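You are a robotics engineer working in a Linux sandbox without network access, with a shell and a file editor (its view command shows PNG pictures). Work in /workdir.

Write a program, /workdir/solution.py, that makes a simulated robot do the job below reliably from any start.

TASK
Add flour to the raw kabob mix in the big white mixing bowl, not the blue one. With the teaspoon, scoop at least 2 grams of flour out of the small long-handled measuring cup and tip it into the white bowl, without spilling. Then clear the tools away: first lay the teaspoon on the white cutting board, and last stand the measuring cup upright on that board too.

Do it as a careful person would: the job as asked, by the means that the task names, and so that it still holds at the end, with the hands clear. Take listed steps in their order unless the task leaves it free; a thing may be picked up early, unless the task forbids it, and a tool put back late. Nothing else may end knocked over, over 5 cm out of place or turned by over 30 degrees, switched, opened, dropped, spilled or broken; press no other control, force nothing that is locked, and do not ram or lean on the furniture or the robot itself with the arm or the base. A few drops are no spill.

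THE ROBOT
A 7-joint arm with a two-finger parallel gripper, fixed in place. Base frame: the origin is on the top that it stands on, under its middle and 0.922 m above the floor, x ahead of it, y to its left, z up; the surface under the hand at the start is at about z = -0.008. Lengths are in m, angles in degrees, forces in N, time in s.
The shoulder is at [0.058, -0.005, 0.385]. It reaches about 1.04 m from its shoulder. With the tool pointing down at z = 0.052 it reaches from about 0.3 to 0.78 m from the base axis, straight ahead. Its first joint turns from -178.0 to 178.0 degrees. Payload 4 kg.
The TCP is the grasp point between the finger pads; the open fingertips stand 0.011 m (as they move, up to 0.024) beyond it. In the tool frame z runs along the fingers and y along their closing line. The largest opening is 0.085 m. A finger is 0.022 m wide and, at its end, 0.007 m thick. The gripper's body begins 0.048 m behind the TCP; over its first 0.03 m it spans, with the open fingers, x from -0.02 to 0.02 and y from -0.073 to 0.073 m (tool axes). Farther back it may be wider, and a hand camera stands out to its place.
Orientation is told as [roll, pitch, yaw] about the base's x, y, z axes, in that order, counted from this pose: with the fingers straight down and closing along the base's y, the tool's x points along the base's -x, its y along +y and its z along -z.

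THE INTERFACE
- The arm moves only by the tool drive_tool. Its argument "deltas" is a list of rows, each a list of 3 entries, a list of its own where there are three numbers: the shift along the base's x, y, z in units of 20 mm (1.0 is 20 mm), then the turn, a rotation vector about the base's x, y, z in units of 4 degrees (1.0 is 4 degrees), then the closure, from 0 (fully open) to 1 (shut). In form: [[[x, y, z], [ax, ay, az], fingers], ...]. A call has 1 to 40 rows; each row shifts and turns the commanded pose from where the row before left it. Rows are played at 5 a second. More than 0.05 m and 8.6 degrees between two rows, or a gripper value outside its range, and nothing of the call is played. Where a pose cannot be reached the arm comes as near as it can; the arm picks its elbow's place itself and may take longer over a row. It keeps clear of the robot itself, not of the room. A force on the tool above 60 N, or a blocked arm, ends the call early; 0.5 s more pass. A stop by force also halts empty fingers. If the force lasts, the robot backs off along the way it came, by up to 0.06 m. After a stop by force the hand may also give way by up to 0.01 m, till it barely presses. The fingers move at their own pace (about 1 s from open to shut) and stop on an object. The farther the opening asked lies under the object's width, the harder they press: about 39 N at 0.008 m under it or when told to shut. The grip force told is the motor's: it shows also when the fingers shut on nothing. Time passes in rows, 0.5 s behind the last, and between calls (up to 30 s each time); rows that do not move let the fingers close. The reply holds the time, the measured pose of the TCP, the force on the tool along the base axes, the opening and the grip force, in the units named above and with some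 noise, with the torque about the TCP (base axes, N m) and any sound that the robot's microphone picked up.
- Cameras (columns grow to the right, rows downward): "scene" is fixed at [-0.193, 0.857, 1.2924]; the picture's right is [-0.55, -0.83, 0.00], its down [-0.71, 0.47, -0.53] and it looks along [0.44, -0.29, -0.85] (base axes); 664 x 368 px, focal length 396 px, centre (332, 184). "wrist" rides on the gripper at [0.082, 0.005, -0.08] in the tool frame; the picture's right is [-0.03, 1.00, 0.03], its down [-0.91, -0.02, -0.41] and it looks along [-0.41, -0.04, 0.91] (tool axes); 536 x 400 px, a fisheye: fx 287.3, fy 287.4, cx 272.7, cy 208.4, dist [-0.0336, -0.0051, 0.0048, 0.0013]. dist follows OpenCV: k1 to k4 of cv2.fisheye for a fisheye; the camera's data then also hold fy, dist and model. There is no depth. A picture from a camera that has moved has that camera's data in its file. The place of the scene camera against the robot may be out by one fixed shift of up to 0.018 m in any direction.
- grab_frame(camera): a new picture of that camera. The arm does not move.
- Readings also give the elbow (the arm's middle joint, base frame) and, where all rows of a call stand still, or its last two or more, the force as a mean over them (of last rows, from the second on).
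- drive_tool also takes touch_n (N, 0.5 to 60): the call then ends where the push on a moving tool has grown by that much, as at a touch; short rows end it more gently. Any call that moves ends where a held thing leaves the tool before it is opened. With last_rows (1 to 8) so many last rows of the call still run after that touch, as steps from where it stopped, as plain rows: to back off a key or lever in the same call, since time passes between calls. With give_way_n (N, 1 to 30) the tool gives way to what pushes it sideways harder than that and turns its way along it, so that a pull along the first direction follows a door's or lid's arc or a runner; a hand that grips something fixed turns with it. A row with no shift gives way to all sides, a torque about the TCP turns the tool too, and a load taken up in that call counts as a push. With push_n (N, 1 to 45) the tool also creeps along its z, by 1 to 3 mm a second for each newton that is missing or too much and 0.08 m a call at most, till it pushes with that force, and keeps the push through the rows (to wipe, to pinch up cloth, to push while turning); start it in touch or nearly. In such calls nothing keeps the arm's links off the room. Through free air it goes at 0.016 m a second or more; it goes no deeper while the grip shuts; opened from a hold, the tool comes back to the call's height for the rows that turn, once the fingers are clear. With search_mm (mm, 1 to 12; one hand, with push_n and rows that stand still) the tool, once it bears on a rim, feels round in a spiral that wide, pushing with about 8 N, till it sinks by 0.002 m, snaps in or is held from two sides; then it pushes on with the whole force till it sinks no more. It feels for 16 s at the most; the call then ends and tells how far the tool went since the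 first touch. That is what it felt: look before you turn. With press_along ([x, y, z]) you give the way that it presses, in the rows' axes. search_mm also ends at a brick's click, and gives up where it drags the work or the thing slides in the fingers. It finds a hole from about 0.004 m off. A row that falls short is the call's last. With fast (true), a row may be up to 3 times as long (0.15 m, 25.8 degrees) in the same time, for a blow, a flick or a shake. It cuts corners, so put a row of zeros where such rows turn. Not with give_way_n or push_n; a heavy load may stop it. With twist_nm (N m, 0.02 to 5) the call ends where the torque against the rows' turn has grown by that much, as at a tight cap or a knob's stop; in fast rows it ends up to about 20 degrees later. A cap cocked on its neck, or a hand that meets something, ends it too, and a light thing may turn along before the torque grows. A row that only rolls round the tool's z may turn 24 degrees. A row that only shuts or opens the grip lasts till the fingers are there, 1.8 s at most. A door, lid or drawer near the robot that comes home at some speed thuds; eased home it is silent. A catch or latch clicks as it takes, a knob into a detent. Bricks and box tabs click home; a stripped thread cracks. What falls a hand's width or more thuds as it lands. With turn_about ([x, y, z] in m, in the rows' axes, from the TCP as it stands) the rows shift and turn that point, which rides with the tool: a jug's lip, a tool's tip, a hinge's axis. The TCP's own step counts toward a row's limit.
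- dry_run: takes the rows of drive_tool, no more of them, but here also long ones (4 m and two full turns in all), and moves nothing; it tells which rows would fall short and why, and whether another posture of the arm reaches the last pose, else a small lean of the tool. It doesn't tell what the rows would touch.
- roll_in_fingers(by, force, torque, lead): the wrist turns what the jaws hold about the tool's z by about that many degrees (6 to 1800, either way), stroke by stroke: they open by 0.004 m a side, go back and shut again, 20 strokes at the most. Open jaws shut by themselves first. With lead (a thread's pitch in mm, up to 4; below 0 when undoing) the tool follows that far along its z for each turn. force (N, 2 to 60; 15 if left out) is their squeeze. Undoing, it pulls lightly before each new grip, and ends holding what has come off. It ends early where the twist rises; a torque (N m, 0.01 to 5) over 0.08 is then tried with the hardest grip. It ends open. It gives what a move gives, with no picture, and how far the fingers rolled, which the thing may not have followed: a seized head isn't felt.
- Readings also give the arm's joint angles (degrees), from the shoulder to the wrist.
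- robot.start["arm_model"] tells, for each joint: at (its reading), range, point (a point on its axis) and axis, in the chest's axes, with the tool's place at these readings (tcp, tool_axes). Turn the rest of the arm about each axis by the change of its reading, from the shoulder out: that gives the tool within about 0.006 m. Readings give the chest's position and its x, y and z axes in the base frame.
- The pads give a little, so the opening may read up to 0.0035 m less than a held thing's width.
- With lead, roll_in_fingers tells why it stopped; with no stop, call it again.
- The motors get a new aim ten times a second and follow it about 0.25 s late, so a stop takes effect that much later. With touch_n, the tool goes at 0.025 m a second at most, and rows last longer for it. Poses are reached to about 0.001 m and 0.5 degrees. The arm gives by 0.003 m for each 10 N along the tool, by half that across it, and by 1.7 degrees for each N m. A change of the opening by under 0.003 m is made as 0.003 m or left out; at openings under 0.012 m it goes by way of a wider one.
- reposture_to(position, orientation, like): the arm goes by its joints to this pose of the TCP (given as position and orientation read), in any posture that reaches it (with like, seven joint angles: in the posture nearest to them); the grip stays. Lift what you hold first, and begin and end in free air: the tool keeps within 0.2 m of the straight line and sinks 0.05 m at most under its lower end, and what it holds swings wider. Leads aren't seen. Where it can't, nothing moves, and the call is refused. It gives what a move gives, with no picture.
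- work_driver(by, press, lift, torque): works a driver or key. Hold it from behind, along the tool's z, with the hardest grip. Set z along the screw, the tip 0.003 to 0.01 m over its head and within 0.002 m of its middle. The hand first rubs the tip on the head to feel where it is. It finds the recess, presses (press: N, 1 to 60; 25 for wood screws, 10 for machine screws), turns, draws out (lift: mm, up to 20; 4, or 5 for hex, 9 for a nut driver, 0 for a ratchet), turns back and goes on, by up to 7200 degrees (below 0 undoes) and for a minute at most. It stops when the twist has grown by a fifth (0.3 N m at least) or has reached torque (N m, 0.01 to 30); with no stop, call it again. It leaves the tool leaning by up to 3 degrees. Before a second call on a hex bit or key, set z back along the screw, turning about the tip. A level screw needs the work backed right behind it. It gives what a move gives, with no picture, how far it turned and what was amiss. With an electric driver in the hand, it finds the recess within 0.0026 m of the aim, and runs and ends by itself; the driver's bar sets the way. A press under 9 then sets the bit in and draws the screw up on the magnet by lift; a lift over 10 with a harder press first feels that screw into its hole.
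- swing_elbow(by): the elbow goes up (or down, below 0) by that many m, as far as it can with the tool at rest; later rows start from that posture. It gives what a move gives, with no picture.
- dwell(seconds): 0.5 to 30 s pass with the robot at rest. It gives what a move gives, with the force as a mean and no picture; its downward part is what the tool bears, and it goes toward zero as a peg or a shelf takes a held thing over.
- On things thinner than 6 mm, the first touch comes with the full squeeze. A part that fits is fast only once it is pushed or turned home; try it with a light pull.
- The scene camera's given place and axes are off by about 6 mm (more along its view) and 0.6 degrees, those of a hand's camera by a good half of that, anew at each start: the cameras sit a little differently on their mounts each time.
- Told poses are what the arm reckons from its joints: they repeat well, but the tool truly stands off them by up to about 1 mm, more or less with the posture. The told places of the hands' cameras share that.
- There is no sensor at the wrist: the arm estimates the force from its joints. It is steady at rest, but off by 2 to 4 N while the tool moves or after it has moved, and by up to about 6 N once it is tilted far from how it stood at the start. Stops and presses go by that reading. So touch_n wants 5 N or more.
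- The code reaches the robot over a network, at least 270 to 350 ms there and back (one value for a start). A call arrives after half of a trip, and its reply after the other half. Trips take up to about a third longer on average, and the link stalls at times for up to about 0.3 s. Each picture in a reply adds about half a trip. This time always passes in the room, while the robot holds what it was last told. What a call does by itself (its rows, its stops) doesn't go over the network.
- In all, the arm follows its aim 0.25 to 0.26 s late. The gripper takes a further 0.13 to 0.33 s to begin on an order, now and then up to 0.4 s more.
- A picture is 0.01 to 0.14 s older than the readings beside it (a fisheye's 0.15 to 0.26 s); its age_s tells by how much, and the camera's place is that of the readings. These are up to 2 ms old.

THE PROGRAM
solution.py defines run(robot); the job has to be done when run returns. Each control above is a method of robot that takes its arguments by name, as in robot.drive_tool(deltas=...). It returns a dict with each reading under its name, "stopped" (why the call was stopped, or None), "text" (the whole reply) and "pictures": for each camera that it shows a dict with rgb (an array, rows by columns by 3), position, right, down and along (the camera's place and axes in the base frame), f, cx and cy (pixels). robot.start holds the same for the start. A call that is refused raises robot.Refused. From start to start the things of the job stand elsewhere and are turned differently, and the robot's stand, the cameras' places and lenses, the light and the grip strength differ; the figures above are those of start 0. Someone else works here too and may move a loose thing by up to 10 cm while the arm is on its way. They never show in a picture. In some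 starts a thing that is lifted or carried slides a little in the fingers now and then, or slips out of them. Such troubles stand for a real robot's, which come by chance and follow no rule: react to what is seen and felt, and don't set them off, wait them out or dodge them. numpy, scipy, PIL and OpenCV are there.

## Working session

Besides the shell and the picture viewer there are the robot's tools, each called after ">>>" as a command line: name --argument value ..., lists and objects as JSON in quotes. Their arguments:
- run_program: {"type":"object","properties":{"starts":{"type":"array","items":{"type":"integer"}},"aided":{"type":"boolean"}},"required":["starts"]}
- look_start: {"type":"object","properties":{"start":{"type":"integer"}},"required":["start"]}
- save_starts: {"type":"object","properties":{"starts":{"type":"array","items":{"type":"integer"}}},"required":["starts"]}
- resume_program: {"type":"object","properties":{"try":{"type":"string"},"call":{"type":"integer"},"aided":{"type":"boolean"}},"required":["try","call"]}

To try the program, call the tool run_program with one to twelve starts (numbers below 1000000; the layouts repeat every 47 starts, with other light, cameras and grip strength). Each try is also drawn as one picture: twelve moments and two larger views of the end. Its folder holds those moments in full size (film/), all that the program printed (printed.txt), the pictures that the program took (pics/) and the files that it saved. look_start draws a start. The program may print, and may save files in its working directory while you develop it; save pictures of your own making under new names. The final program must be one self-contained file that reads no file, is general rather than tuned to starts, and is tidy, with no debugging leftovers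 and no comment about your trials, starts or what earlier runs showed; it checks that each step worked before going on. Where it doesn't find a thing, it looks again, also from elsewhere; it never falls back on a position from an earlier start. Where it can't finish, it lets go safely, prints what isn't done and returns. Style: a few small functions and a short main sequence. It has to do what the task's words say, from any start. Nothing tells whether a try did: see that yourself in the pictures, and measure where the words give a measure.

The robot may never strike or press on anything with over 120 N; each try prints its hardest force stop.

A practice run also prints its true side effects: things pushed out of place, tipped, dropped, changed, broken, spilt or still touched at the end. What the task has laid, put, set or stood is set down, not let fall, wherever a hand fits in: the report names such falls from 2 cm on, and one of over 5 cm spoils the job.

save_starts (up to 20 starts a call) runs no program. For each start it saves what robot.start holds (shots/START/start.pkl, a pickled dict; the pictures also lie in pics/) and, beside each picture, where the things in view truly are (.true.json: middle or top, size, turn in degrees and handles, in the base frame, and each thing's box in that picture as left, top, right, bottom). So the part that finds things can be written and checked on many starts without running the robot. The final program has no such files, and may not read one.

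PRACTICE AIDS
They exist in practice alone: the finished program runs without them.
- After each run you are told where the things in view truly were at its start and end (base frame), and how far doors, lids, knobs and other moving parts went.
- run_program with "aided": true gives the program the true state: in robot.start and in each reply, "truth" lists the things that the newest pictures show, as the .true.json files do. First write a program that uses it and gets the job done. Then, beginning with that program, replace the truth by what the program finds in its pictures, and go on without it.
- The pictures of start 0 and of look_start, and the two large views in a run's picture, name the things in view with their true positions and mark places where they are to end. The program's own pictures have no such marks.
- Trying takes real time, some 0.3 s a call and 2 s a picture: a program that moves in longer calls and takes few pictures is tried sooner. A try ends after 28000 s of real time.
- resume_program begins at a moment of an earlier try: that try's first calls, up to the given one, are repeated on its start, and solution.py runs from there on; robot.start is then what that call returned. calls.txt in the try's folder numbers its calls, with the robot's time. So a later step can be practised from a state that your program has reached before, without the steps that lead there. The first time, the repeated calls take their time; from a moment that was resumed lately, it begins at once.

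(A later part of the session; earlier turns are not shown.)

>>> run_program --starts '[0]' --aided true

```text
start 0: the program ran to its end; ended at 32 s after 20 calls; force stops 0; side effects: none; picture: runs/004_start0/film.png
truly, at the start (base frame, m): teaspoon middle [0.479, 0.47, -0.001], turned 1.0 degrees; measuring cup of flour middle [0.632, 0.377, 0.014], turned 33.0 degrees; mixing bowl middle [0.866, 0.24, 0.05], turned 135.0 degrees; cutting board middle [0.308, 0.732, -0.002], turned -45.0 degrees; pillar candle middle [0.728, -0.176, 0.365], turned -48.0 degrees; potted orchid middle [0.839, -0.088, 0.502], turned -74.0 degrees; pastry brush middle [0.421, -0.121, -0.003], turned 137.0 degrees; bowl of cilantro chutney middle [0.454, -0.282, 0.021], turned -45.0 degrees
truly, at the end (base frame, m): teaspoon middle [0.479, 0.47, -0.001], turned 1.0 degrees; measuring cup of flour middle [0.632, 0.377, 0.014], turned 33.0 degrees; mixing bowl middle [0.866, 0.24, 0.05], turned 135.0 degrees; cutting board middle [0.308, 0.732, -0.002], turned -45.0 degrees; bamboo skewer middle [0.401, 0.551, 0.005], turned 43.0 degrees; bamboo skewer middle [0.398, 0.558, 0.005], turned 44.0 degrees; bamboo skewer middle [0.389, 0.559, 0.005], turned 45.0 degrees; bamboo skewer middle [0.386, 0.566, 0.005], turned 46.0 degrees; bamboo skewer middle [0.383, 0.572, 0.005], turned 47.0 degrees; piece of red onion middle [0.489, 0.648, 0.012], turned 55.0 degrees; tomato wedge middle [0.403, 0.646, 0.017], turned 115.0 degrees; tomato wedge middle [0.449, 0.68, 0.017], turned -77.0 degrees; piece of red onion middle [0.533, 0.694, 0.011], turned 35.0 degrees; piece of green pepper middle [0.383, 0.66, 0.016], turned -110.0 degrees; tomato wedge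 middle [0.479, 0.705, 0.017], turned -70.0 degrees; piece of green pepper middle [0.348, 0.641, 0.015], turned -107.0 degrees
 short by 0.0 m and 66.0 degrees; another posture of the arm reaches the last pose)', 'truth': [{'name': 'teaspoon', 'centre': [0.479, 0.47, -0.001], 'size': [0.14, 0.029, 0.014], 'yaw': 1.0, 'tilt': 0, 'foot_top_z': [-0.008, 0.006], 'handles': [[0.46, 0.47, -0.001]]}, {'name': 'measuring cup of flour', 'centre': [0.632, 0.377, 0.014], 'size': [0.14, 0.071, 0.044], 'yaw': 33.0, 'tilt': 0, 'foot_top_z': [-0.008, 0.037]}, {'name': 'mixing bowl', 'centre': [0.866, 0.24, 0.05], 'size': [0.252, 0.252, 0.115], 'yaw': 135.0, 'tilt': 0, 'foot_top_z': [-0.008, 0.107]}, {'name': 'cutting board', 'centre': [0.308, 0.732, -0.002], 'size': [0.408, 0.324, 0.011], 'yaw': -45.0, 'tilt': 0, 'foot_top_z': [-0.008, 0.003]}, {'name': 'bamboo skewer', 'centre': [0.401, 0.551, 0.005], 'size': [0.186, 0.004, 0.004], 'yaw': 43.0, 'tilt': 0, 'foot_top_z': [0.003, 0.007]}, {'name': 'bamboo skewer', 'centre': [0.398, 0.558, 0.005], 'size': [0.186, 0.004, 0.004], 'yaw': 44.0, 'tilt': 0, 'foot_top_z': [0.003, 0.007]}, {'name': 'bamboo skewer', 'centre': [0.389, 0.559, 0.005], 'size': [0.186, 0.004, 0.004], 'yaw': 45.0, 'tilt': 0, 'foot_top_z': [0.003, 0.007]}, {'name': 'bamboo skewer', 'centre': [0.386, 0.566, 0.005], 'size': [0.186, 0.004, 0.004], 'yaw': 46.0, 'tilt': 0, 'foot_top_z': [0.003, 0.007]}, {'name': 'bamboo skewer', 'centre': [0.383, 0.572, 0.005], 'size': [0.186, 0.004, 0.004], 'yaw': 47.0, 'tilt': 0, 'foot_top_z': [0.003, 0.007]}, {'name': 'piece of red onion', 'centre': [0.489, 0.648, 0.012], 'size': [0.048, 0.035, 0.017], 'yaw': 55.0, 'tilt': 0, 'foot_top_z': [0.003, 0.021]}, {'name': 'tomato wedge', 'centre': [0.403, 0.646, 0.017], 'size': [0.061, 0.032, 0.028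], 'yaw': 115.0, 'tilt': 0, 'foot_top_z': [0.003, 0.031]}, {'name': 'tomato wedge', 'centre': [0.449, 0.68, 0.017], 'size': [0.061, 0.032, 0.028], 'yaw': -77.0, 'tilt': 0, 'foot_top_z': [0.003, 0.031]}, {'name': 'piece of red onion', 'centre': [0.533, 0.694, 0.011], 'size': [0.044, 0.029, 0.015], 'yaw': 35.0, 'tilt': 1, 'foot_top_z': [0.003, 0.018]}, {'name': 'piece of green pepper', 'centre': [0.383, 0.66, 0.016], 'size': [0.047, 0.027, 0.016], 'yaw': -110.0, 'tilt': 91, 'foot_top_z': [0.001, 0.03]}, {'name': 'tomato wedge', 'centre': [0.479, 0.705, 0.017], 'size': [0.061, 0.032, 0.028], 'yaw': -70.0, 'tilt': 0, 'foot_top_z': [0.003, 0.031]}, {'name': 'piece of green pepper', 'centre': [0.348, 0.641, 0.015], 'size': [0.054, 0.028, 0.024], 'yaw': -107.0, 'tilt': 1, 'foot_top_z': [0.003, 0.027]}], 'pictures': {}}
```

```bash
cd /workdir && ls runs/004_start0 runs/004_start0/pics; cut -c1-420 runs/004_start0/printed.txt; cat runs/004_start0/calls.txt | cut -c1-200|head -8
cat > dev/mont.py <<'E'
import sys,pickle,numpy as np,cv2
def montage(ims,n=3,out='/workdir/dev/m.png',scale=1):
    h=max(i.shape[0] for i in ims); w=max(i.shape[1] for i in ims)
    ims=[np.dstack([i]*3) if i.ndim==2 else i for i in ims]
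    ims=[np.pad(i.astype(np.uint8),((0,h-i.shape[0]),(0,w-i.shape[1]),(0,0))) for i in ims]
    ims=ims+[np.zeros_like(ims[0])]*(-len(ims)%n)
    im=np.vstack([np.hstack(ims[i:i+n]) for i in range(0,len(ims),n)])
    if scale!=1: im=cv2.resize(im,None,fx=scale,fy=scale,interpolation=cv2.INTER_AREA if scale<1 else cv2.INTER_CUBIC)
    cv2.imwrite(out,im[...,::-1])
if __name__=='__main__':
    L=pickle.load(open(sys.argv[1]+'/log.pkl','rb'))
    if len(sys.argv)>2 and sys.argv[2]: L=eval('L['+sys.argv[2]+']') if ':' in sys.argv[2] else [l for l in L if l['tag'].startswith(tuple(sys.argv[2].split(',')))]
    ims=[cv2.putText(l['pic']['rgb'].copy(),l['tag'],(5,15),0,0.5,(255,255,0)) for l in L]
    montage(ims,int(sys.argv[3]) if len(sys.argv)>3 else 3,scale=float(sys.argv[4]) if len(sys.argv)>4 else 1)
E
python3 dev/mont.py runs/004_start0 0:9
```

```text
runs/004_start0:
calls.txt
film
film.png
log.pkl
pics
printed.txt
solution.py

runs/004_start0/pics:
000_scene.json
000_scene.png
000_wrist.json
000_wrist.png
002_wrist.json
002_wrist.png
005_wrist.json
005_wrist.png
008_wrist.json
008_wrist.png
011_wrist.json
011_wrist.png
013_wrist.json
013_wrist.png
015_wrist.json
015_wrist.png
017_wrist.json
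017_wrist.png
020_wrist.json
020_wrist.png
022_wrist.json
022_wrist.png
024_scene.json
024_scene.png
[{'name': 'teaspoon', 'centre': [0.479, 0.47, -0.001], 'size': [0.14, 0.029, 0.014], 'yaw': 1.0, 'tilt': 0, 'foot_top_z': [-0.008, 0.006], 'handles': [[0.46, 0.47, -0.001]]}, {'name': 'measuring cup of flour', 'centre': [0.632, 0.377, 0.014], 'size': [0.14, 0.071, 0.044], 'yaw': 33.0, 'tilt': 0, 'foot_top_z': [-0.008, 0.037]}, {'name': 'mixing bowl', 'centre': [0.866, 0.24, 0.05], 'size': [0.252, 0.252, 0.115], 'yaw'
over 3.3 [0.5493, 0.4143, 0.3051] [-0.5, 10.7, 39.7] F [1.0, -2.7, -1.1] gap 0.0852 0.1 q [38.5, 71.7, -59.9, 6.1, 58.0, 115.8, 175.7] el [0.3772, 0.2409, 0.5219]
[]
time_s: 3.3
position: [0.5493, 0.4143, 0.3051]
orientation: [-0.5, 10.7, 39.7]
force: [1.0, -2.7, -1.1]
wrist_torque: [0.16, -0.03, -0.19]
finger_gap: 0.0852
gripper_force: 0.1
joint angles: [38.5, 71.7, -59.9, 6.1, 58.0, 115.8, 175.7]
elbow: [0.3772, 0.2409, 0.5219]
out of reach, approached as far as the arm can: row 10 (row 10: joint 6, 7 at its end (1 is at the shoulder); short by 0.011 m and 1.0 degrees)
joints allow a turn about the tool's z of: [350.0, 0.0]
chest position: [-0.0, -0.0, 0.3848]
chest axes: [[1.0, 0.0, 0.0], [0.0, 1.0, 0.0], [0.0, 0.0, 1.0]]
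dict_keys(['stopped', 'text', 'time_s', 'position', 'orientation', 'force', 'wrist_torque', 'finger_gap', 'gripper_force', 'joint angles', 'elbow', 'out of reach, approached as far as the arm can', "joints allow a turn about the tool's z of", 'chest position', 'chest axes', 'truth', 'pictures'])
time_s: 3.3
position: [0.5493, 0.4143, 0.3051]
orientation: [-0.5, 10.7, 39.7]
force: [1.0, -2.7, -1.1]
wrist_torque: [0.16, -0.03, -0.19]
finger_gap: 0.0852
gripper_force: 0.1
joint angles: [38.5, 71.7, -59.9, 6.1, 58.0, 115.8, 175.7]
elbow: [0.3772, 0.2409, 0.5219]
out of reach, approached as far as the arm can: row 10 (row 10: joint 6, 7 at its end (1 is at the shoulder); short by 0.011 m and 1.0 degrees)
joints allow a turn about the tool's z of: [350.0, 0.0]
chest position: [-0.0, -0.0, 0.3848]
chest axes: [[1.0, 0.0, 0.0], [0.0, 1.0, 0.0], [0.0, 0.0, 1.0]]
sp 6.1 [0.5442, 0.4655, 0.1052] [0.0, 11.7, 0.0] F [1.4, -0.3, -0.6] gap 0.0852 0.1 q [32.6, 83.1, -54.2, 23.5, 45.1, 90.4, 129.0] el [0.416, 0.2181, 0.441]
[]
sp 13.5 [0.5127, 0.4983, 0.0736] [-0.6, 11.6, 42.2] F [0.7, -0.7, -0.2] gap 0.0852 0.1 q [48.7, 89.3, 61.3, 2.2, -61.6, 101.2, 175.4] el [0.3441, 0.3111, 0.3849]
[]
STOP stopped in row 8: the arm was blocked; the commanded pose is now the measured one
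sp 22.4 [0.5017, 0.5061, 0.111] [-1.6, 11.7, 47.5] F [0.6, -2.4, 1.3] gap 0.0852 0.0 q [51.4, 88.1, 176.5, 1.1, -175.6, 104.8, 176.5] el [0.3368, 0.3171, 0.3982]
[]
sp 24.0 [0.5017, 0.5061, 0.1111] [-1.6, 11.7, 47.5] F [0.6, -2.4, 1.3] gap 0.0852 0.0 q [51.4, 88.1, 176.5, 1.2, -175.6, 104.8, 176.5] el [0.3368, 0.3171, 0.3982]
[]
cup 25.5 [0.5017, 0.5061, 0.1111] [-1.6, 11.7, 47.5] F [0.6, -2.3, 1.2] gap 0.0852 0.0 q [51.4, 88.1, 176.5, 1.1, -175.6, 104.8, 176.5] el [0.3368, 0.3171, 0.3982]
[]
cup 27.1 [0.5017, 0.5061, 0.1111] [-1.6, 11.7, 47.5] F [0.7, -2.3, 1.1] gap 0.0852 0.0 q [51.4, 88.1, 176.5, 1.1, -175.6, 104.8, 176.5] el [0.3368, 0.3171, 0.3982]
[]
cup 28.6 [0.5017, 0.5061, 0.1111] [-1.6, 11.7, 47.5] F [0.6, -2.4, 1.2] gap 0.0852 0.0 q [51.4, 88.1, 176.5, 1.2, -175.6, 104.8, 176.5] el [0.3368, 0.3171, 0.3982]
[]
cup 30.2 [0.5017, 0.5061, 0.1111] [-1.6, 11.7, 47.5] F [0.6, -2.4, 1.2] gap 0.0852 0.0 q [51.4, 88.1, 176.5, 1.2, -175.6, 104.8, 176.5] el [0.3368, 0.3171, 0.3982]
[]
{'stopped': None, 'text': 'would fall short: row 1, 2, 3 (row 1: joint 3, 4, 5, 7 at its end (1 is at the shoulder); short by 0.0 m and 66.0 degrees; another posture of the arm reaches the last pose)', 'would fall short': 'row 1, 2, 3 (row 1: joint 3, 4, 5, 7 at its end (1 is at the shoulder); short by 0.0 m and 66.0 degrees; another posture of the arm reaches the last pose)', 'truth': [{'name': 'teaspoon', 'centre':
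1 3.3 s drive_tool
2 3.6 s grab_frame
3 6.1 s drive_tool
4 6.5 s grab_frame
5 13.5 s drive_tool
6 13.8 s grab_frame
7 22.4 s drive_tool
8 22.8 s grab_frame
```

View /workdir/dev/m.png

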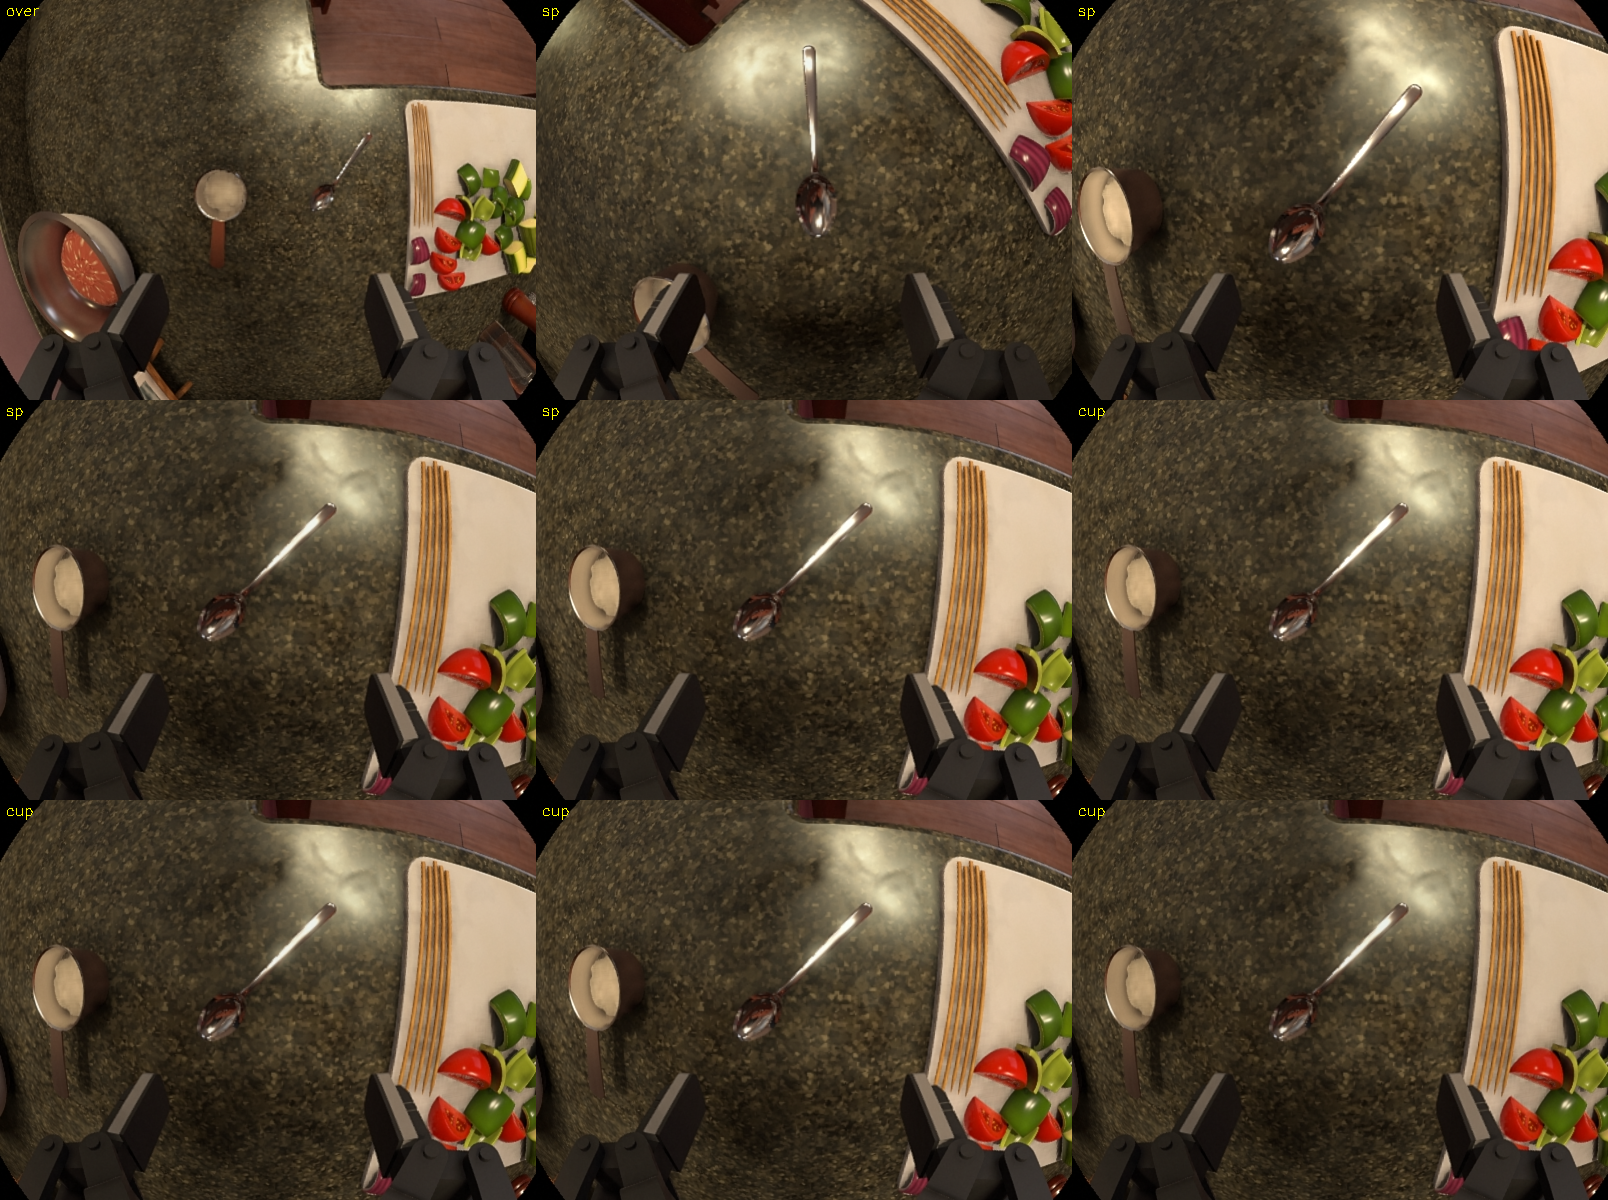

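```bash
cd /workdir && cat > dev/k.py <<'E'
import pickle,json,numpy as np
from scipy.spatial.transform import Rotation as Rot
np.set_printoptions(precision=3,suppress=True,linewidth=200)
for s in range(36):
    d=pickle.load(open(f'shots/{s}/start.pkl','rb'))
    T={x['name']:x for x in json.load(open(f'shots/{s}/pics/000_scene.true.json'))['things']}
    b=T['cutting board']; R=Rot.from_euler('z',b['yaw'],degrees=True).as_matrix()
    f=lambda c:(R.T@(np.array(c)-b['centre']))[:2]
    Rt=Rot.from_euler('xyz',d['orientation'],degrees=True).as_matrix()@np.diag([-1,1,-1])
    w=d['pictures']['wrist']
    rr=lambda n:np.hypot(T[n]['centre'][0]-.06,T[n]['centre'][1])
    print(s,np.round(d['joint angles']).astype(int),int(d['orientation'][2]),'sp',f(T['teaspoon']['centre']).round(2),'cup',f(T['measuring cup of flour']['centre']).round(2),'bowl',f(T['mixing bowl']['centre']).round(2),'base',f([0,0,0]).round(2),'r %.2f %.2f %.2f'%(rr('teaspoon'),rr('measuring cup of flour'),rr('mixing bowl')),(Rt.T@(w['position']-d['position'])*1000).round().astype(int),(Rt.T@w['along']).round(2),int(w['f']))
E
python3 dev/k.py
```

```text
0 [-27  40 -58  86  35  73 146] 0 sp [ 0.31 -0.06] cup [ 0.48 -0.02] bowl [0.74 0.05] base [ 0.3  -0.74] r 0.63 0.69 0.84 [ 81   5 -80] [-0.41 -0.04  0.91] 287
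1 [ 33  27 -11  88   5  65 135] 0 sp [ 0.36 -0.02] cup [ 0.42 -0.25] bowl [ 0.75 -0.21] base [ 0.32 -0.86] r 0.80 0.57 0.72 [ 81  -3 -79] [-0.45 -0.02  0.89] 270
2 [ 73  34  -3  84   2  61 104] 0 sp [0.35 0.01] cup [ 0.53 -0.06] bowl [ 0.8  -0.01] base [ 0.29 -0.7 ] r 0.67 0.63 0.80 [ 85   2 -85] [-0.35  0.04  0.93] 268
3 [78 26 -8 95  4 59 93] 0 sp [ 0.37 -0.15] cup [ 0.53 -0.23] bowl [0.67 0.04] base [ 0.33 -0.75] r 0.56 0.50 0.80 [ 80   4 -79] [-0.5   0.04  0.86] 293
4 [ 37  24  -8 102   4  55 133] 0 sp [ 0.38 -0.07] cup [ 0.45 -0.2 ] bowl [ 0.71 -0.15] base [ 0.3  -0.78] r 0.67 0.55 0.70 [ 78   5 -81] [-0.5   0.04  0.86] 284
5 [ 30  31 -13  84   7  66 135] 0 sp [ 0.33 -0.09] cup [ 0.47 -0.  ] bowl [ 0.75 -0.12] base [ 0.3  -0.72] r 0.59 0.69 0.69 [ 78  -5 -80] [-0.5   0.06  0.86] 268
6 [ 15  30 -26  81  14  72 138] 0 sp [ 0.33 -0.1 ] cup [ 0.44 -0.09] bowl [ 0.73 -0.15] base [ 0.31 -0.75] r 0.62 0.62 0.67 [ 76  -5 -80] [-0.4  -0.03  0.92] 305
7 [ -2  42 -38  84  27  63 139] 0 sp [ 0.34 -0.06] cup [ 0.46 -0.08] bowl [0.71 0.04] base [ 0.34 -0.72] r 0.62 0.60 0.78 [ 83   2 -84] [-0.38  0.07  0.92] 290
8 [ 10  37 -28  91  19  57 136] 0 sp [ 0.34 -0.08] cup [ 0.46 -0.19] bowl [ 0.71 -0.25] base [ 0.33 -0.8 ] r 0.68 0.58 0.61 [ 78   5 -85] [-0.42 -0.01  0.91] 268
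9 [ 49  33 -10  84   6  63 120] 0 sp [0.37 0.03] cup [ 0.49 -0.09] bowl [ 0.76 -0.14] base [ 0.32 -0.78] r 0.77 0.66 0.72 [ 79   0 -83] [-0.5   0.06  0.86] 294
10 [89 31  7 79 -4 70 98] 0 sp [0.37 0.01] cup [ 0.46 -0.11] bowl [ 0.71 -0.14] base [ 0.32 -0.77] r 0.73 0.62 0.68 [ 80  -1 -86] [-0.51 -0.05  0.86] 267
11 [ 60  18  -4  97   1  65 116] 0 sp [ 0.34 -0.1 ] cup [ 0.45 -0.11] bowl [ 0.74 -0.16] base [ 0.32 -0.8 ] r 0.67 0.66 0.71 [ 77  -6 -84] [-0.41 -0.01  0.91] 280
12 [ 41  32  -2  79   1  68 137] 0 sp [0.32 0.02] cup [ 0.45 -0.16] bowl [ 0.71 -0.1 ] base [ 0.31 -0.76] r 0.75 0.57 0.72 [ 83   2 -82] [-0.45 -0.01  0.89] 300
13 [ 74  38 -10  81   7  62  95] 0 sp [ 0.36 -0.26] cup [ 0.47 -0.31] bowl [ 0.7  -0.21] base [ 0.33 -0.73] r 0.43 0.39 0.58 [ 83   3 -83] [-0.37 -0.04  0.93] 276
14 [ 47  26  -8 102   4  53 124] 0 sp [ 0.39 -0.23] cup [ 0.47 -0.  ] bowl [ 0.72 -0.2 ] base [ 0.3  -0.72] r 0.45 0.69 0.61 [ 79   1 -82] [-0.39 -0.05  0.92] 297
15 [ 63  32  -9  87   5  61 107] 0 sp [ 0.35 -0.1 ] cup [ 0.43 -0.26] bowl [ 0.72 -0.24] base [ 0.35 -0.78] r 0.64 0.48 0.60 [ 78   4 -81] [-0.44  0.07  0.9 ] 275
16 [-30  45 -58  90  40  69 144] 0 sp [ 0.36 -0.09] cup [ 0.48 -0.  ] bowl [ 0.74 -0.  ] base [ 0.33 -0.77] r 0.64 0.74 0.82 [ 80   3 -82] [-0.45  0.05  0.89] 283
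17 [ 47  32   4  80  -2  69 137] 0 sp [ 0.39 -0.23] cup [ 0.43 -0.03] bowl [ 0.66 -0.26] base [ 0.32 -0.71] r 0.44 0.64 0.50 [ 80  -1 -81] [-0.42  0.    0.91] 281
18 [ 22  30 -20  82  10  70 137] 0 sp [ 0.34 -0.06] cup [ 0.44 -0.21] bowl [0.67 0.  ] base [ 0.33 -0.84] r 0.75 0.60 0.86 [ 83  -1 -82] [-0.42 -0.05  0.91] 271
19 [ 69  28  -8  89   4  64 102] 0 sp [0.33 0.02] cup [ 0.44 -0.04] bowl [ 0.71 -0.07] base [ 0.29 -0.75] r 0.73 0.69 0.75 [ 77   6 -83] [-0.5   0.06  0.86] 269
20 [  5  40 -32  88  23  59 137] 0 sp [ 0.34 -0.08] cup [ 0.44 -0.06] bowl [ 0.67 -0.02] base [ 0.31 -0.77] r 0.64 0.67 0.78 [ 85  -1 -86] [-0.36 -0.01  0.93] 286
21 [ 21  29 -21  80  11  72 137] 0 sp [0.33 0.  ] cup [0.45 0.01] bowl [0.7  0.01] base [ 0.3  -0.75] r 0.72 0.73 0.80 [ 80  -1 -84] [-0.5  -0.05  0.87] 285
22 [ 34  32  -8  91   5  58 136] 0 sp [ 0.31 -0.05] cup [ 0.44 -0.  ] bowl [ 0.72 -0.01] base [ 0.32 -0.73] r 0.64 0.69 0.77 [ 80  -3 -85] [-0.42  0.01  0.91] 288
23 [80 22 -5 90  2 68 94] 0 sp [ 0.36 -0.06] cup [ 0.46 -0.16] bowl [ 0.68 -0.15] base [ 0.34 -0.76] r 0.67 0.58 0.65 [ 81  -4 -80] [-0.46 -0.06  0.89] 280
24 [ -1  43 -37  85  28  62 138] 0 sp [ 0.32 -0.05] cup [ 0.52 -0.03] bowl [ 0.68 -0.3 ] base [ 0.33 -0.77] r 0.68 0.71 0.52 [ 76   4 -82] [-0.51 -0.01  0.86] 297
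25 [77 22 -6 91  2 66 97] 0 sp [ 0.39 -0.17] cup [0.5 0. ] bowl [ 0.76 -0.04] base [ 0.31 -0.75] r 0.55 0.73 0.79 [ 75   1 -79] [-0.5  -0.03  0.87] 264
26 [-27  43 -62  89  39  72 139] 0 sp [0.38 0.02] cup [ 0.45 -0.16] bowl [ 0.69 -0.08] base [ 0.31 -0.74] r 0.72 0.55 0.70 [ 77  -5 -80] [-0.4   0.05  0.91] 285
27 [ 54  30  -8  84   5  66 116] 0 sp [0.33 0.01] cup [ 0.44 -0.17] bowl [0.71 0.03] base [ 0.7  -0.33] r 0.46 0.28 0.30 [ 80  -3 -81] [-0.44  0.    0.9 ] 287
28 [ 19  29 -20  80  10  73 140] 0 sp [ 0.38 -0.25] cup [ 0.47 -0.01] bowl [ 0.74 -0.09] base [ 0.29 -0.75] r 0.45 0.71 0.74 [ 76   4 -79] [-0.39  0.06  0.92] 261
29 [ 44  33  -4  87   2  60 132] 0 sp [ 0.35 -0.09] cup [ 0.43 -0.13] bowl [ 0.71 -0.17] base [ 0.28 -0.71] r 0.58 0.55 0.64 [ 76   1 -83] [-0.45  0.03  0.89] 289
30 [ 60  30   4  80  -2  70 124] 0 sp [ 0.37 -0.05] cup [ 0.46 -0.16] bowl [ 0.74 -0.18] base [ 0.3  -0.85] r 0.76 0.65 0.74 [ 84   1 -84] [-0.36 -0.04  0.93] 268
31 [ 64  25  -6 107   3  48 109] 0 sp [ 0.41 -0.27] cup [ 0.44 -0.13] bowl [ 0.66 -0.26] base [ 0.31 -0.75] r 0.45 0.59 0.55 [ 83   4 -81] [-0.49 -0.    0.87] 299
32 [ 63  22  -7  96   3  62 109] 0 sp [ 0.39 -0.23] cup [ 0.46 -0.12] bowl [ 0.7  -0.27] base [ 0.32 -0.79] r 0.52 0.64 0.58 [ 81   0 -80] [-0.42  0.    0.91] 296
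33 [-17  21 -43  97  16  68 150] 0 sp [ 0.35 -0.08] cup [0.43 0.06] bowl [ 0.69 -0.03] base [ 0.31 -0.78] r 0.66 0.80 0.78 [ 82  -6 -85] [-0.36  0.01  0.93] 305
34 [ 13  30 -26  81  13  73 139] 0 sp [ 0.31 -0.11] cup [ 0.44 -0.13] bowl [ 0.75 -0.14] base [ 0.29 -0.73] r 0.58 0.57 0.70 [ 74   1 -80] [-0.49 -0.07  0.87] 301
35 [ 47  31  -8  81   4  69 124] 0 sp [ 0.4  -0.23] cup [ 0.46 -0.04] bowl [ 0.76 -0.18] base [ 0.29 -0.78] r 0.51 0.71 0.70 [ 83  -1 -80] [-0.48 -0.01  0.88] 297
```

```bash
cd /workdir && cat > dev/lib1.py <<'E'
import numpy as np, cv2, pickle
from scipy.spatial.transform import Rotation as Rot
np.set_printoptions(precision=4,suppress=True,linewidth=200)
def rot(axis, deg): return Rot.from_euler(axis, deg, degrees=True).as_matrix()
FLIP=np.diag([1.0,-1,-1])
def axes(pose): return rot('ZYX',[pose[3],-pose[4],pose[5]])@FLIP
def wrap(a): return (a + 180) % 360 - 180
def unit(deg): return np.array([np.cos(np.radians(deg)), np.sin(np.radians(deg)), 0.0])
def bearing(v): return np.degrees(np.arctan2(v[1],v[0]))
UP=np.array([0,0,1.0])
SH=np.array([0.06,0,0.3848]); L1,L2,L3=0.4208,0.3143,0.3095
def P(p,h,lean=0,roll=0):
    az=bearing(np.array(p)-SH)
    return np.array([*p,az+wrap(h-az),lean,roll],float)
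def ik(pose):
    R=axes(pose); w=pose[:3]-L3*R[:,2]-SH; d=np.linalg.norm(w)
    q4=np.arccos(np.clip((d*d-L1*L1-L2*L2)/(2*L1*L2),-1,1))
    q2=np.arccos(w[2]/d)-np.arctan2(L2*np.sin(q4),L1+L2*np.cos(q4))
    q1=bearing(w); q2,q4=np.degrees([q2,q4])
    a,b,c=Rot.from_matrix(rot('ZY',[q1,q2+q4]).T@R).as_euler('ZYZ',degrees=True)
    return np.array([q1,q2,0,q4,-a,b,wrap(180-c)])
class Arm:
    def __init__(s, robot):
        s.robot = robot; s.grip = 0.0 if robot.start['finger_gap']>0.08 else 1.0; s.T={}; s.read(robot.start); s.log=[]
        s.cmd=s.pose.copy()
    def read(s, r):
        if r.get('truth'): s.T.update({t['name']:t for t in r['truth']})
        if 'position' not in r: return r
        s.last = r; s.p = np.array(r['position']); s.R = rot('xyz', r['orientation']) @ np.diag([-1.0,1,-1])
        h,l,ro=Rot.from_matrix(s.R@FLIP).as_euler('ZYX',degrees=True)
        ref=bearing(s.p-SH)+r['joint angles'][6]
        s.pose=np.array([*s.p,ref+wrap(h-ref),-l,ro])
        return r
    def rows(s, poses, step=0.04, turn=8.0):
        a=s.cmd; way=[a]
        for b in poses:
            n=int(max(1,np.ceil(np.linalg.norm((b-a)[:3])/step),np.ceil(np.abs((b-a)[3:]).sum()/turn)))
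            way+=list(np.linspace(a,b,n+1)[1:]); a=b
        return [[list((b-a)[:3]/0.02),list(Rot.from_matrix(axes(b)@axes(a).T).as_rotvec(degrees=True)/4),s.grip] for a,b in zip(way,way[1:])]
    def path(s, poses, step=0.04, turn=8.0, **kw):
        rows = s.rows(poses, step, turn); s.cmd=poses[-1].copy()
        for i in range(0, len(rows), 40):
            r = s.read(s.robot.drive_tool(deltas=rows[i:i + 40], **kw))
            extra=[l for l in r['text'].split('\n') if not l.startswith(('time_s','position','orientation','force:','wrist_t','finger_gap','gripper_f','joint','elbow','chest'))]
            if extra: print('   ',extra)
            if r['stopped'] or 'out of reach' in r['text']: s.cmd=s.pose.copy(); break
        return r
    def go(s, pose, **kw): return s.path([pose], **kw)
    def by(s, d, **kw): return s.go(s.cmd+np.r_[d,np.zeros(6-len(d))],**kw)
    def fingers(s, gap, n=2):
        s.grip = float(np.clip(1 - gap / 0.085, 0, 1))
        return s.read(s.robot.drive_tool(deltas=[[[0,0,0],[0,0,0],s.grip]] * n))
    def look(s, tag='', cam='wrist'):
        r = s.read(s.robot.grab_frame(camera=cam))
        pic = r['pictures'][cam]
        s.log.append(dict(tag=tag, pic=pic, p=s.p, R=s.R, truth=r.get('truth'), gap=s.last['finger_gap'], q=s.last['joint angles']))
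        s.save()
        return pic
    def save(s): pickle.dump(s.log, open('log.pkl', 'wb'))
    def st(s,tag=''):
        r=s.last; print(tag, r['time_s'], s.pose, 'err',((s.pose-s.cmd)*[1000,1000,1000,1,1,1]).round(1), 'F',r['force'], 'gap',r['finger_gap'], r['gripper_force'], 'q',np.round(r['joint angles']).astype(int), ik(s.pose).round().astype(int))
E
cat dev/lib1.py > solution.py; cat >> solution.py <<'E'
def run(robot):
    a=Arm(robot)
    sp=a.T['teaspoon']; cup=a.T['measuring cup of flour']
    w=robot.start['pictures']['wrist']
    cam=a.R.T@(w['position']-a.p)
    def view(c,h,lean,dist,tag,dx=-0.2):
        R=axes(P(c,h,lean))
        d=R@np.array([dx,0,0.98])
        r=a.go(P(np.array(c)-dist*d-R@cam,h,lean)); a.st(tag)
        a.look(tag)
    c=sp['centre']; y=sp['yaw']
    view(c,y,12,0.25,'sp')
    view(c,y-90,12,0.13,'sp')
    view(c,y-90,-20,0.15,'sp')
    view(c,y-90,-40,0.18,'sp',-0.45)
    view(c,y-90,0,0.25,'sp')
    cc=np.array(cup['centre'])-0.035*unit(cup['yaw'])
    view(cc,cup['yaw']-90,12,0.25,'cup')
    view(cc,cup['yaw']-90,12,0.15,'cup')
    view(cc,cup['yaw']-90,-15,0.16,'cup')
    view(cc,cup['yaw']-90,-40,0.19,'cup',-0.45)
    view(cc,cup['yaw']-90,0,0.25,'cup')
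    print(robot.grab_frame(camera='scene')['text'])
    a.go(P([0.45,0.15,0.1],60)); a.fingers(0); a.st('shut'); a.look('shut')
    a.go(P([0.45,0.15,0.04],60))
    a.go(P([0.45,0.15,0.0],60),step=0.002,touch_n=6); a.st('touch')
    print(robot.dwell(seconds=0.5)['text'])
    a.by([0,0,0.02]);a.fingers(0.03); a.st('30')
    a.go(P([0.45,0.15,0.0],60),step=0.002,touch_n=6); a.st('touch')
    a.go(P([0.45,0.15,0.04],60,30));a.fingers(0.0); a.st('30')
    a.go(P([0.45,0.15,0.0],60,30),step=0.002,touch_n=6); a.st('touch')
    a.by([0,0,0.05]); a.st()
    print(sp,cup)
E
```

```text
(no output)
```

>>> run_program --starts '[32]' --aided true

```text
start 32: the program ran to its end; ended at 54 s after 34 calls; force stops 0; side effects: none; picture: runs/005_start32/film.png
truly, at the start (base frame, m): teaspoon middle [0.463, 0.322, 0.005], turned 114.0 degrees; measuring cup of flour middle [0.593, 0.351, 0.02], turned 130.0 degrees; mixing bowl middle [0.639, 0.066, 0.055], turned 24.0 degrees; cutting board middle [0.375, 0.768, 0.003], turned -48.0 degrees; bamboo skewer middle [0.447, 0.585, 0.01], turned 42.0 degrees; bamboo skewer middle [0.444, 0.592, 0.01], turned 43.0 degrees; bamboo skewer middle [0.458, 0.577, 0.01], turned 40.0 degrees; bamboo skewer middle [0.442, 0.6, 0.01], turned 44.0 degrees; bamboo skewer middle [0.456, 0.584, 0.01], turned 41.0 degrees; piece of green pepper middle [0.41, 0.673, 0.02], turned -110.0 degrees
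truly, at the end (base frame, m): teaspoon middle [0.454, 0.244, 0.005], turned 114.0 degrees; measuring cup of flour middle [0.593, 0.351, 0.02], turned 130.0 degrees; mixing bowl middle [0.639, 0.066, 0.055], turned 24.0 degrees; cutting board middle [0.375, 0.768, 0.003], turned -48.0 degrees; pastry brush middle [0.477, -0.046, 0.004], turned 105.0 degrees; raw kabob mix middle [0.639, 0.066, 0.023]; spare baking sheet middle [0.219, -0.17, 0.01], turned -48.0 degrees; bamboo skewer middle [0.458, 0.577, 0.01], turned 40.0 degrees; bamboo skewer middle [0.456, 0.584, 0.01], turned 41.0 degrees; bamboo skewer middle [0.447, 0.585, 0.01], turned 42.0 degrees; bamboo skewer middle [0.444, 0.592, 0.01], turned 43.0 degrees
1504  0.0999 59.7    -0.1    -0.1   ] err [-0.2  0.4 -0.1 -0.3 -0.1 -0.1] F [1.1, 1.7, -2.5] gap 0.0 52.1 q [ 24  43   5 112  -7  25  46] [ 21  43   0 112   0  25  38]
    ["stopped in row 12: the force on the tool changed by as much as was asked; the commanded pose now lies on the row's line, as far along as the tool got"]
touch 38.1 [ 0.4501  0.1506  0.0212 59.7    -0.1    -0.1   ] err [0. 0. 0. 0. 0. 0.] F [-1.2, 1.1, -2.3] gap 0.0 51.9 q [ 23  54   3 112  -8  15  46] [ 21  54   0 112   1  15  38]
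time_s: 39.5
position: [0.4502, 0.1506, 0.0212]
orientation: [0.1, -0.1, -120.3]
force: [-1.3, 1.4, -2.6]
mean force: [-1.28, 1.29, -2.6]
wrist_torque: [-0.25, -0.07, 0.11]
finger_gap: 0.0
gripper_force: 52.2
joint angles: [22.9, 53.5, 2.6, 111.9, -7.7, 14.8, 45.8]
elbow: [0.3741, 0.1271, 0.6351]
chest position: [-0.0001, -0.0, 0.3847]
chest axes: [[1.0, 0.0, 0.0], [0.0, 1.0, 0.0], [0.0, 0.0, 1.0]]
30 42.3 [ 0.4499  0.1504  0.0414 59.7    -0.1    -0.2   ] err [-0.2 -0.2  0.2 -0.  -0.  -0.1] F [0.9, 1.7, -3.0] gap 0.0299 0.0 q [ 23  51   3 112  -7  17  46] [ 21  51   0 112   1  17  38]
    ["stopped in row 12: the force on the tool changed by as much as was asked; the commanded pose now lies on the row's line, as far along as the tool got"]
touch 45.6 [ 0.4503  0.1507  0.0208 59.7    -0.1    -0.1   ] err [0. 0. 0. 0. 0. 0.] F [-0.2, 0.0, -1.4] gap 0.0299 0.3 q [ 23  54   2 112  -7  15  46] [ 21  54   0 112   1  15  38]
30 49.3 [ 0.45    0.1496  0.04   60.2    30.1     0.1   ] err [ 0.  -0.4  0.   0.2  0.1  0.1] F [0.9, -0.7, -3.0] gap 0.0 52.3 q [-19  62 -28 130   9 -21  58] [   3   56    0  130 -131   34 -170]
    ["stopped in row 11: the force on the tool changed by as much as was asked; the commanded pose now lies on the row's line, as far along as the tool got"]
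touch 52.3 [ 0.4493  0.1497  0.0235 60.2    30.1     0.1   ] err [0. 0. 0. 0. 0. 0.] F [2.5, 1.1, -2.6] gap 0.0 52.1 q [-18  64 -27 129  10 -23  59] [   3   59    0  130 -133   35 -167]
 53.5 [ 0.4496  0.1498  0.0734 60.3    30.1    -0.    ] err [ 0.3  0.1 -0.1  0.1  0.  -0.1] F [1.3, 0.1, -2.9] gap 0.0 52.0 q [-20  56 -30 131   9 -16  56] [   3   50    0  132 -125   31 -177]
{'name': 'teaspoon', 'centre': [0.463, 0.322, 0.005], 'size': [0.14, 0.029, 0.014], 'yaw': 114.0, 'tilt': 0, 'foot_top_z': [-0.002, 0.012], 'handles': [[0.471, 0.304, 0.004]]} {'name': 'measuring cup of flour', 'centre': [0.593, 0.351, 0.02], 'size': [0.14, 0.071, 0.044], 'yaw': 130.0, 'tilt': 0, 'foot_top_z': [-0.002, 0.042]}
```

```bash
cd /workdir && R=$(ls -d runs/*|tail -1); cut -c1-300 $R/printed.txt; python3 dev/mont.py $R 1:10
```

```text
sp 3.5 [  0.4891   0.2636   0.1607 114.1     12.1      0.1   ] err [0.1 0.8 0.4 0.1 0.1 0.1] F [-1.0, 2.3, -3.0] gap 0.0853 0.1 q [ 26  43   3  94 -21  45 105] [ 24  43   0  94 -17  44 103]
sp 7.3 [ 0.4042  0.2966  0.0405 23.8    11.8     0.    ] err [-0.5  0.2  0.2 -0.2 -0.2  0. ] F [2.2, 1.5, -3.8] gap 0.0853 0.1 q [ 50  51   9 117 -66   3  45] [ 43  51   0 117  71   4 -91]
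sp 10.9 [  0.4406   0.3128   0.0851  24.2    -19.9      0.2   ] err [ 0.4  0.6 -0.7  0.2  0.1  0.2] F [1.7, 0.8, -3.3] gap 0.0853 0.1 q [ 50  63  28  74 -29  71   7] [ 37  61   0  73  -5  66 -10]
    ['out of reach, approached as far as the arm can: row 3 (row 3: the arm is stretched; short by 0.022 m and 5.0 degrees)']
sp 13.7 [  0.4994   0.3393   0.0803  24.     -34.8      0.1   ] err [0. 0. 0. 0. 0. 0.] F [1.5, -0.6, -0.8] gap 0.0853 0.1 q [ 37  88  25  15 -30 113  -7] [ 34  88   0  14  -6 112 -11]
sp 16.5 [ 0.435   0.31    0.1717 24.      0.2     0.2   ] err [0.4 0.3 1.3 0.  0.2 0.2] F [0.5, 0.0, -4.4] gap 0.0853 0.1 q [ 59  42  31  98 -28  48   9] [ 39  40   0  97   0  43 -15]
cup 18.6 [ 0.5659  0.2831  0.1754 40.4    11.6    -0.1   ] err [ 0.2  0.3  0.1  0.4 -0.4 -0.1] F [-1.0, -0.5, -3.8] gap 0.0853 0.1 q [ 42  44  23  90 -30  40  36] [28 43  0 90 -4 36 15]
cup 20.6 [ 0.5672  0.2829  0.0753 40.2    11.7    -0.2   ] err [ 0.8 -0.4 -0.   0.2 -0.3 -0.2] F [1.5, 0.2, -1.9] gap 0.0853 0.1 q [ 38  54  16  92 -34  28  40] [28 53  0 91 -6 24 17]
cup 22.9 [  0.5946   0.3066   0.1083  39.9    -15.2     -0.4   ] err [ 0.2 -0.2  1.  -0.1 -0.2 -0.4] F [-2.2, 0.7, -2.5] gap 0.0853 0.0 q [ 35  72  15  38 -11  86  14] [31 72  0 38  3 85  8]
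    ['out of reach, approached as far as the arm can: row 1 (row 1: the arm is stretched; short by 0.009 m and 2.0 degrees)']
cup 24.9 [  0.6064   0.3171   0.1065  40.2    -18.9      0.    ] err [0. 0. 0. 0. 0. 0.] F [1.6, 2.3, -3.7] gap 0.0853 0.0 q [ 33  83  15  13 -11 103  11] [ 32  84   0  13   3 103   9]
cup 27.6 [ 0.5912  0.3043  0.1857 39.7    -0.1    -0.1   ] err [-0.4 -0.2  0.3 -0.3 -0.1 -0.1] F [1.2, 1.3, -2.6] gap 0.0853 0.1 q [ 36  53  13  65 -12  63  17] [30 53  0 65  0 63 10]
taken
shut 33.0 [ 0.4498  0.1504  0.0999 59.7    -0.1    -0.1   ] err [-0.2  0.4 -0.1 -0.3 -0.1 -0.1] F [1.1, 1.7, -2.5] gap 0.0 52.1 q [ 24  43   5 112  -7  25  46] [ 21  43   0 112   0  25  38]
    ["stopped in row 12: the force on the tool changed by as much as was asked; the commanded pose now lies on the row's line, as far along as the tool got"]
touch 38.1 [ 0.4501  0.1506  0.0212 59.7    -0.1    -0.1   ] err [0. 0. 0. 0. 0. 0.] F [-1.2, 1.1, -2.3] gap 0.0 51.9 q [ 23  54   3 112  -8  15  46] [ 21  54   0 112   1  15  38]
time_s: 39.5
position: [0.4502, 0.1506, 0.0212]
orientation: [0.1, -0.1, -120.3]
force: [-1.3, 1.4, -2.6]
mean force: [-1.28, 1.29, -2.6]
wrist_torque: [-0.25, -0.07, 0.11]
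finger_gap: 0.0
gripper_force: 52.2
joint angles: [22.9, 53.5, 2.6, 111.9, -7.7, 14.8, 45.8]
elbow: [0.3741, 0.1271, 0.6351]
chest position: [-0.0001, -0.0, 0.3847]
chest axes: [[1.0, 0.0, 0.0], [0.0, 1.0, 0.0], [0.0, 0.0, 1.0]]
30 42.3 [ 0.4499  0.1504  0.0414 59.7    -0.1    -0.2   ] err [-0.2 -0.2  0.2 -0.  -0.  -0.1] F [0.9, 1.7, -3.0] gap 0.0299 0.0 q [ 23  51   3 112  -7  17  46] [ 21  51   0 112   1  17  38]
    ["stopped in row 12: the force on the tool changed by as much as was asked; the commanded pose now lies on the row's line, as far along as the tool got"]
touch 45.6 [ 0.4503  0.1507  0.0208 59.7    -0.1    -0.1   ] err [0. 0. 0. 0. 0. 0.] F [-0.2, 0.0, -1.4] gap 0.0299 0.3 q [ 23  54   2 112  -7  15  46] [ 21  54   0 112   1  15  38]
30 49.3 [ 0.45    0.1496  0.04   60.2    30.1     0.1   ] err [ 0.  -0.4  0.   0.2  0.1  0.1] F [0.9, -0.7, -3.0] gap 0.0 52.3 q [-19  62 -28 130   9 -21  58] [   3   56    0  130 -131   34 -170]
    ["stopped in row 11: the force on the tool changed by as much as was asked; the commanded pose now lies on the row's line, as far along as the tool got"]
touch 52.3 [ 0.4493  0.1497  0.0235 60.2    30.1     0.1   ] err [0. 0. 0. 0. 0. 0.] F [2.5, 1.1, -2.6] gap 0.0 52.1 q [-18  64 -27 129  10 -23  59] [   3   59    0  130 -133   35 -167]
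 53.5 [ 0.4496  0.1498  0.0734 60.3    30.1    -0.    ] err [ 0.3  0.1 -0.1  0.1  0.  -0.1] F [1.3, 0.1, -2.9] gap 0.0 52.0 q [-20  56 -30 131   9 -16  56] [   3   50    0  132 -125   31 -177]
{'name': 'teaspoon', 'centre': [0.463, 0.322, 0.005], 'size': [0.14, 0.029, 0.014], 'yaw': 114.0, 'tilt': 0, 'foot_top_z': [-0.002, 0.012], 'handles': [[0.471, 0.304, 0.004]]} {'name': 'measuring cup of flour', 'centre': [0.593, 0.351, 0.02], 'size': [0.14, 0.071, 0.044], 'yaw': 130.0, 'tilt': 0, 'f
```

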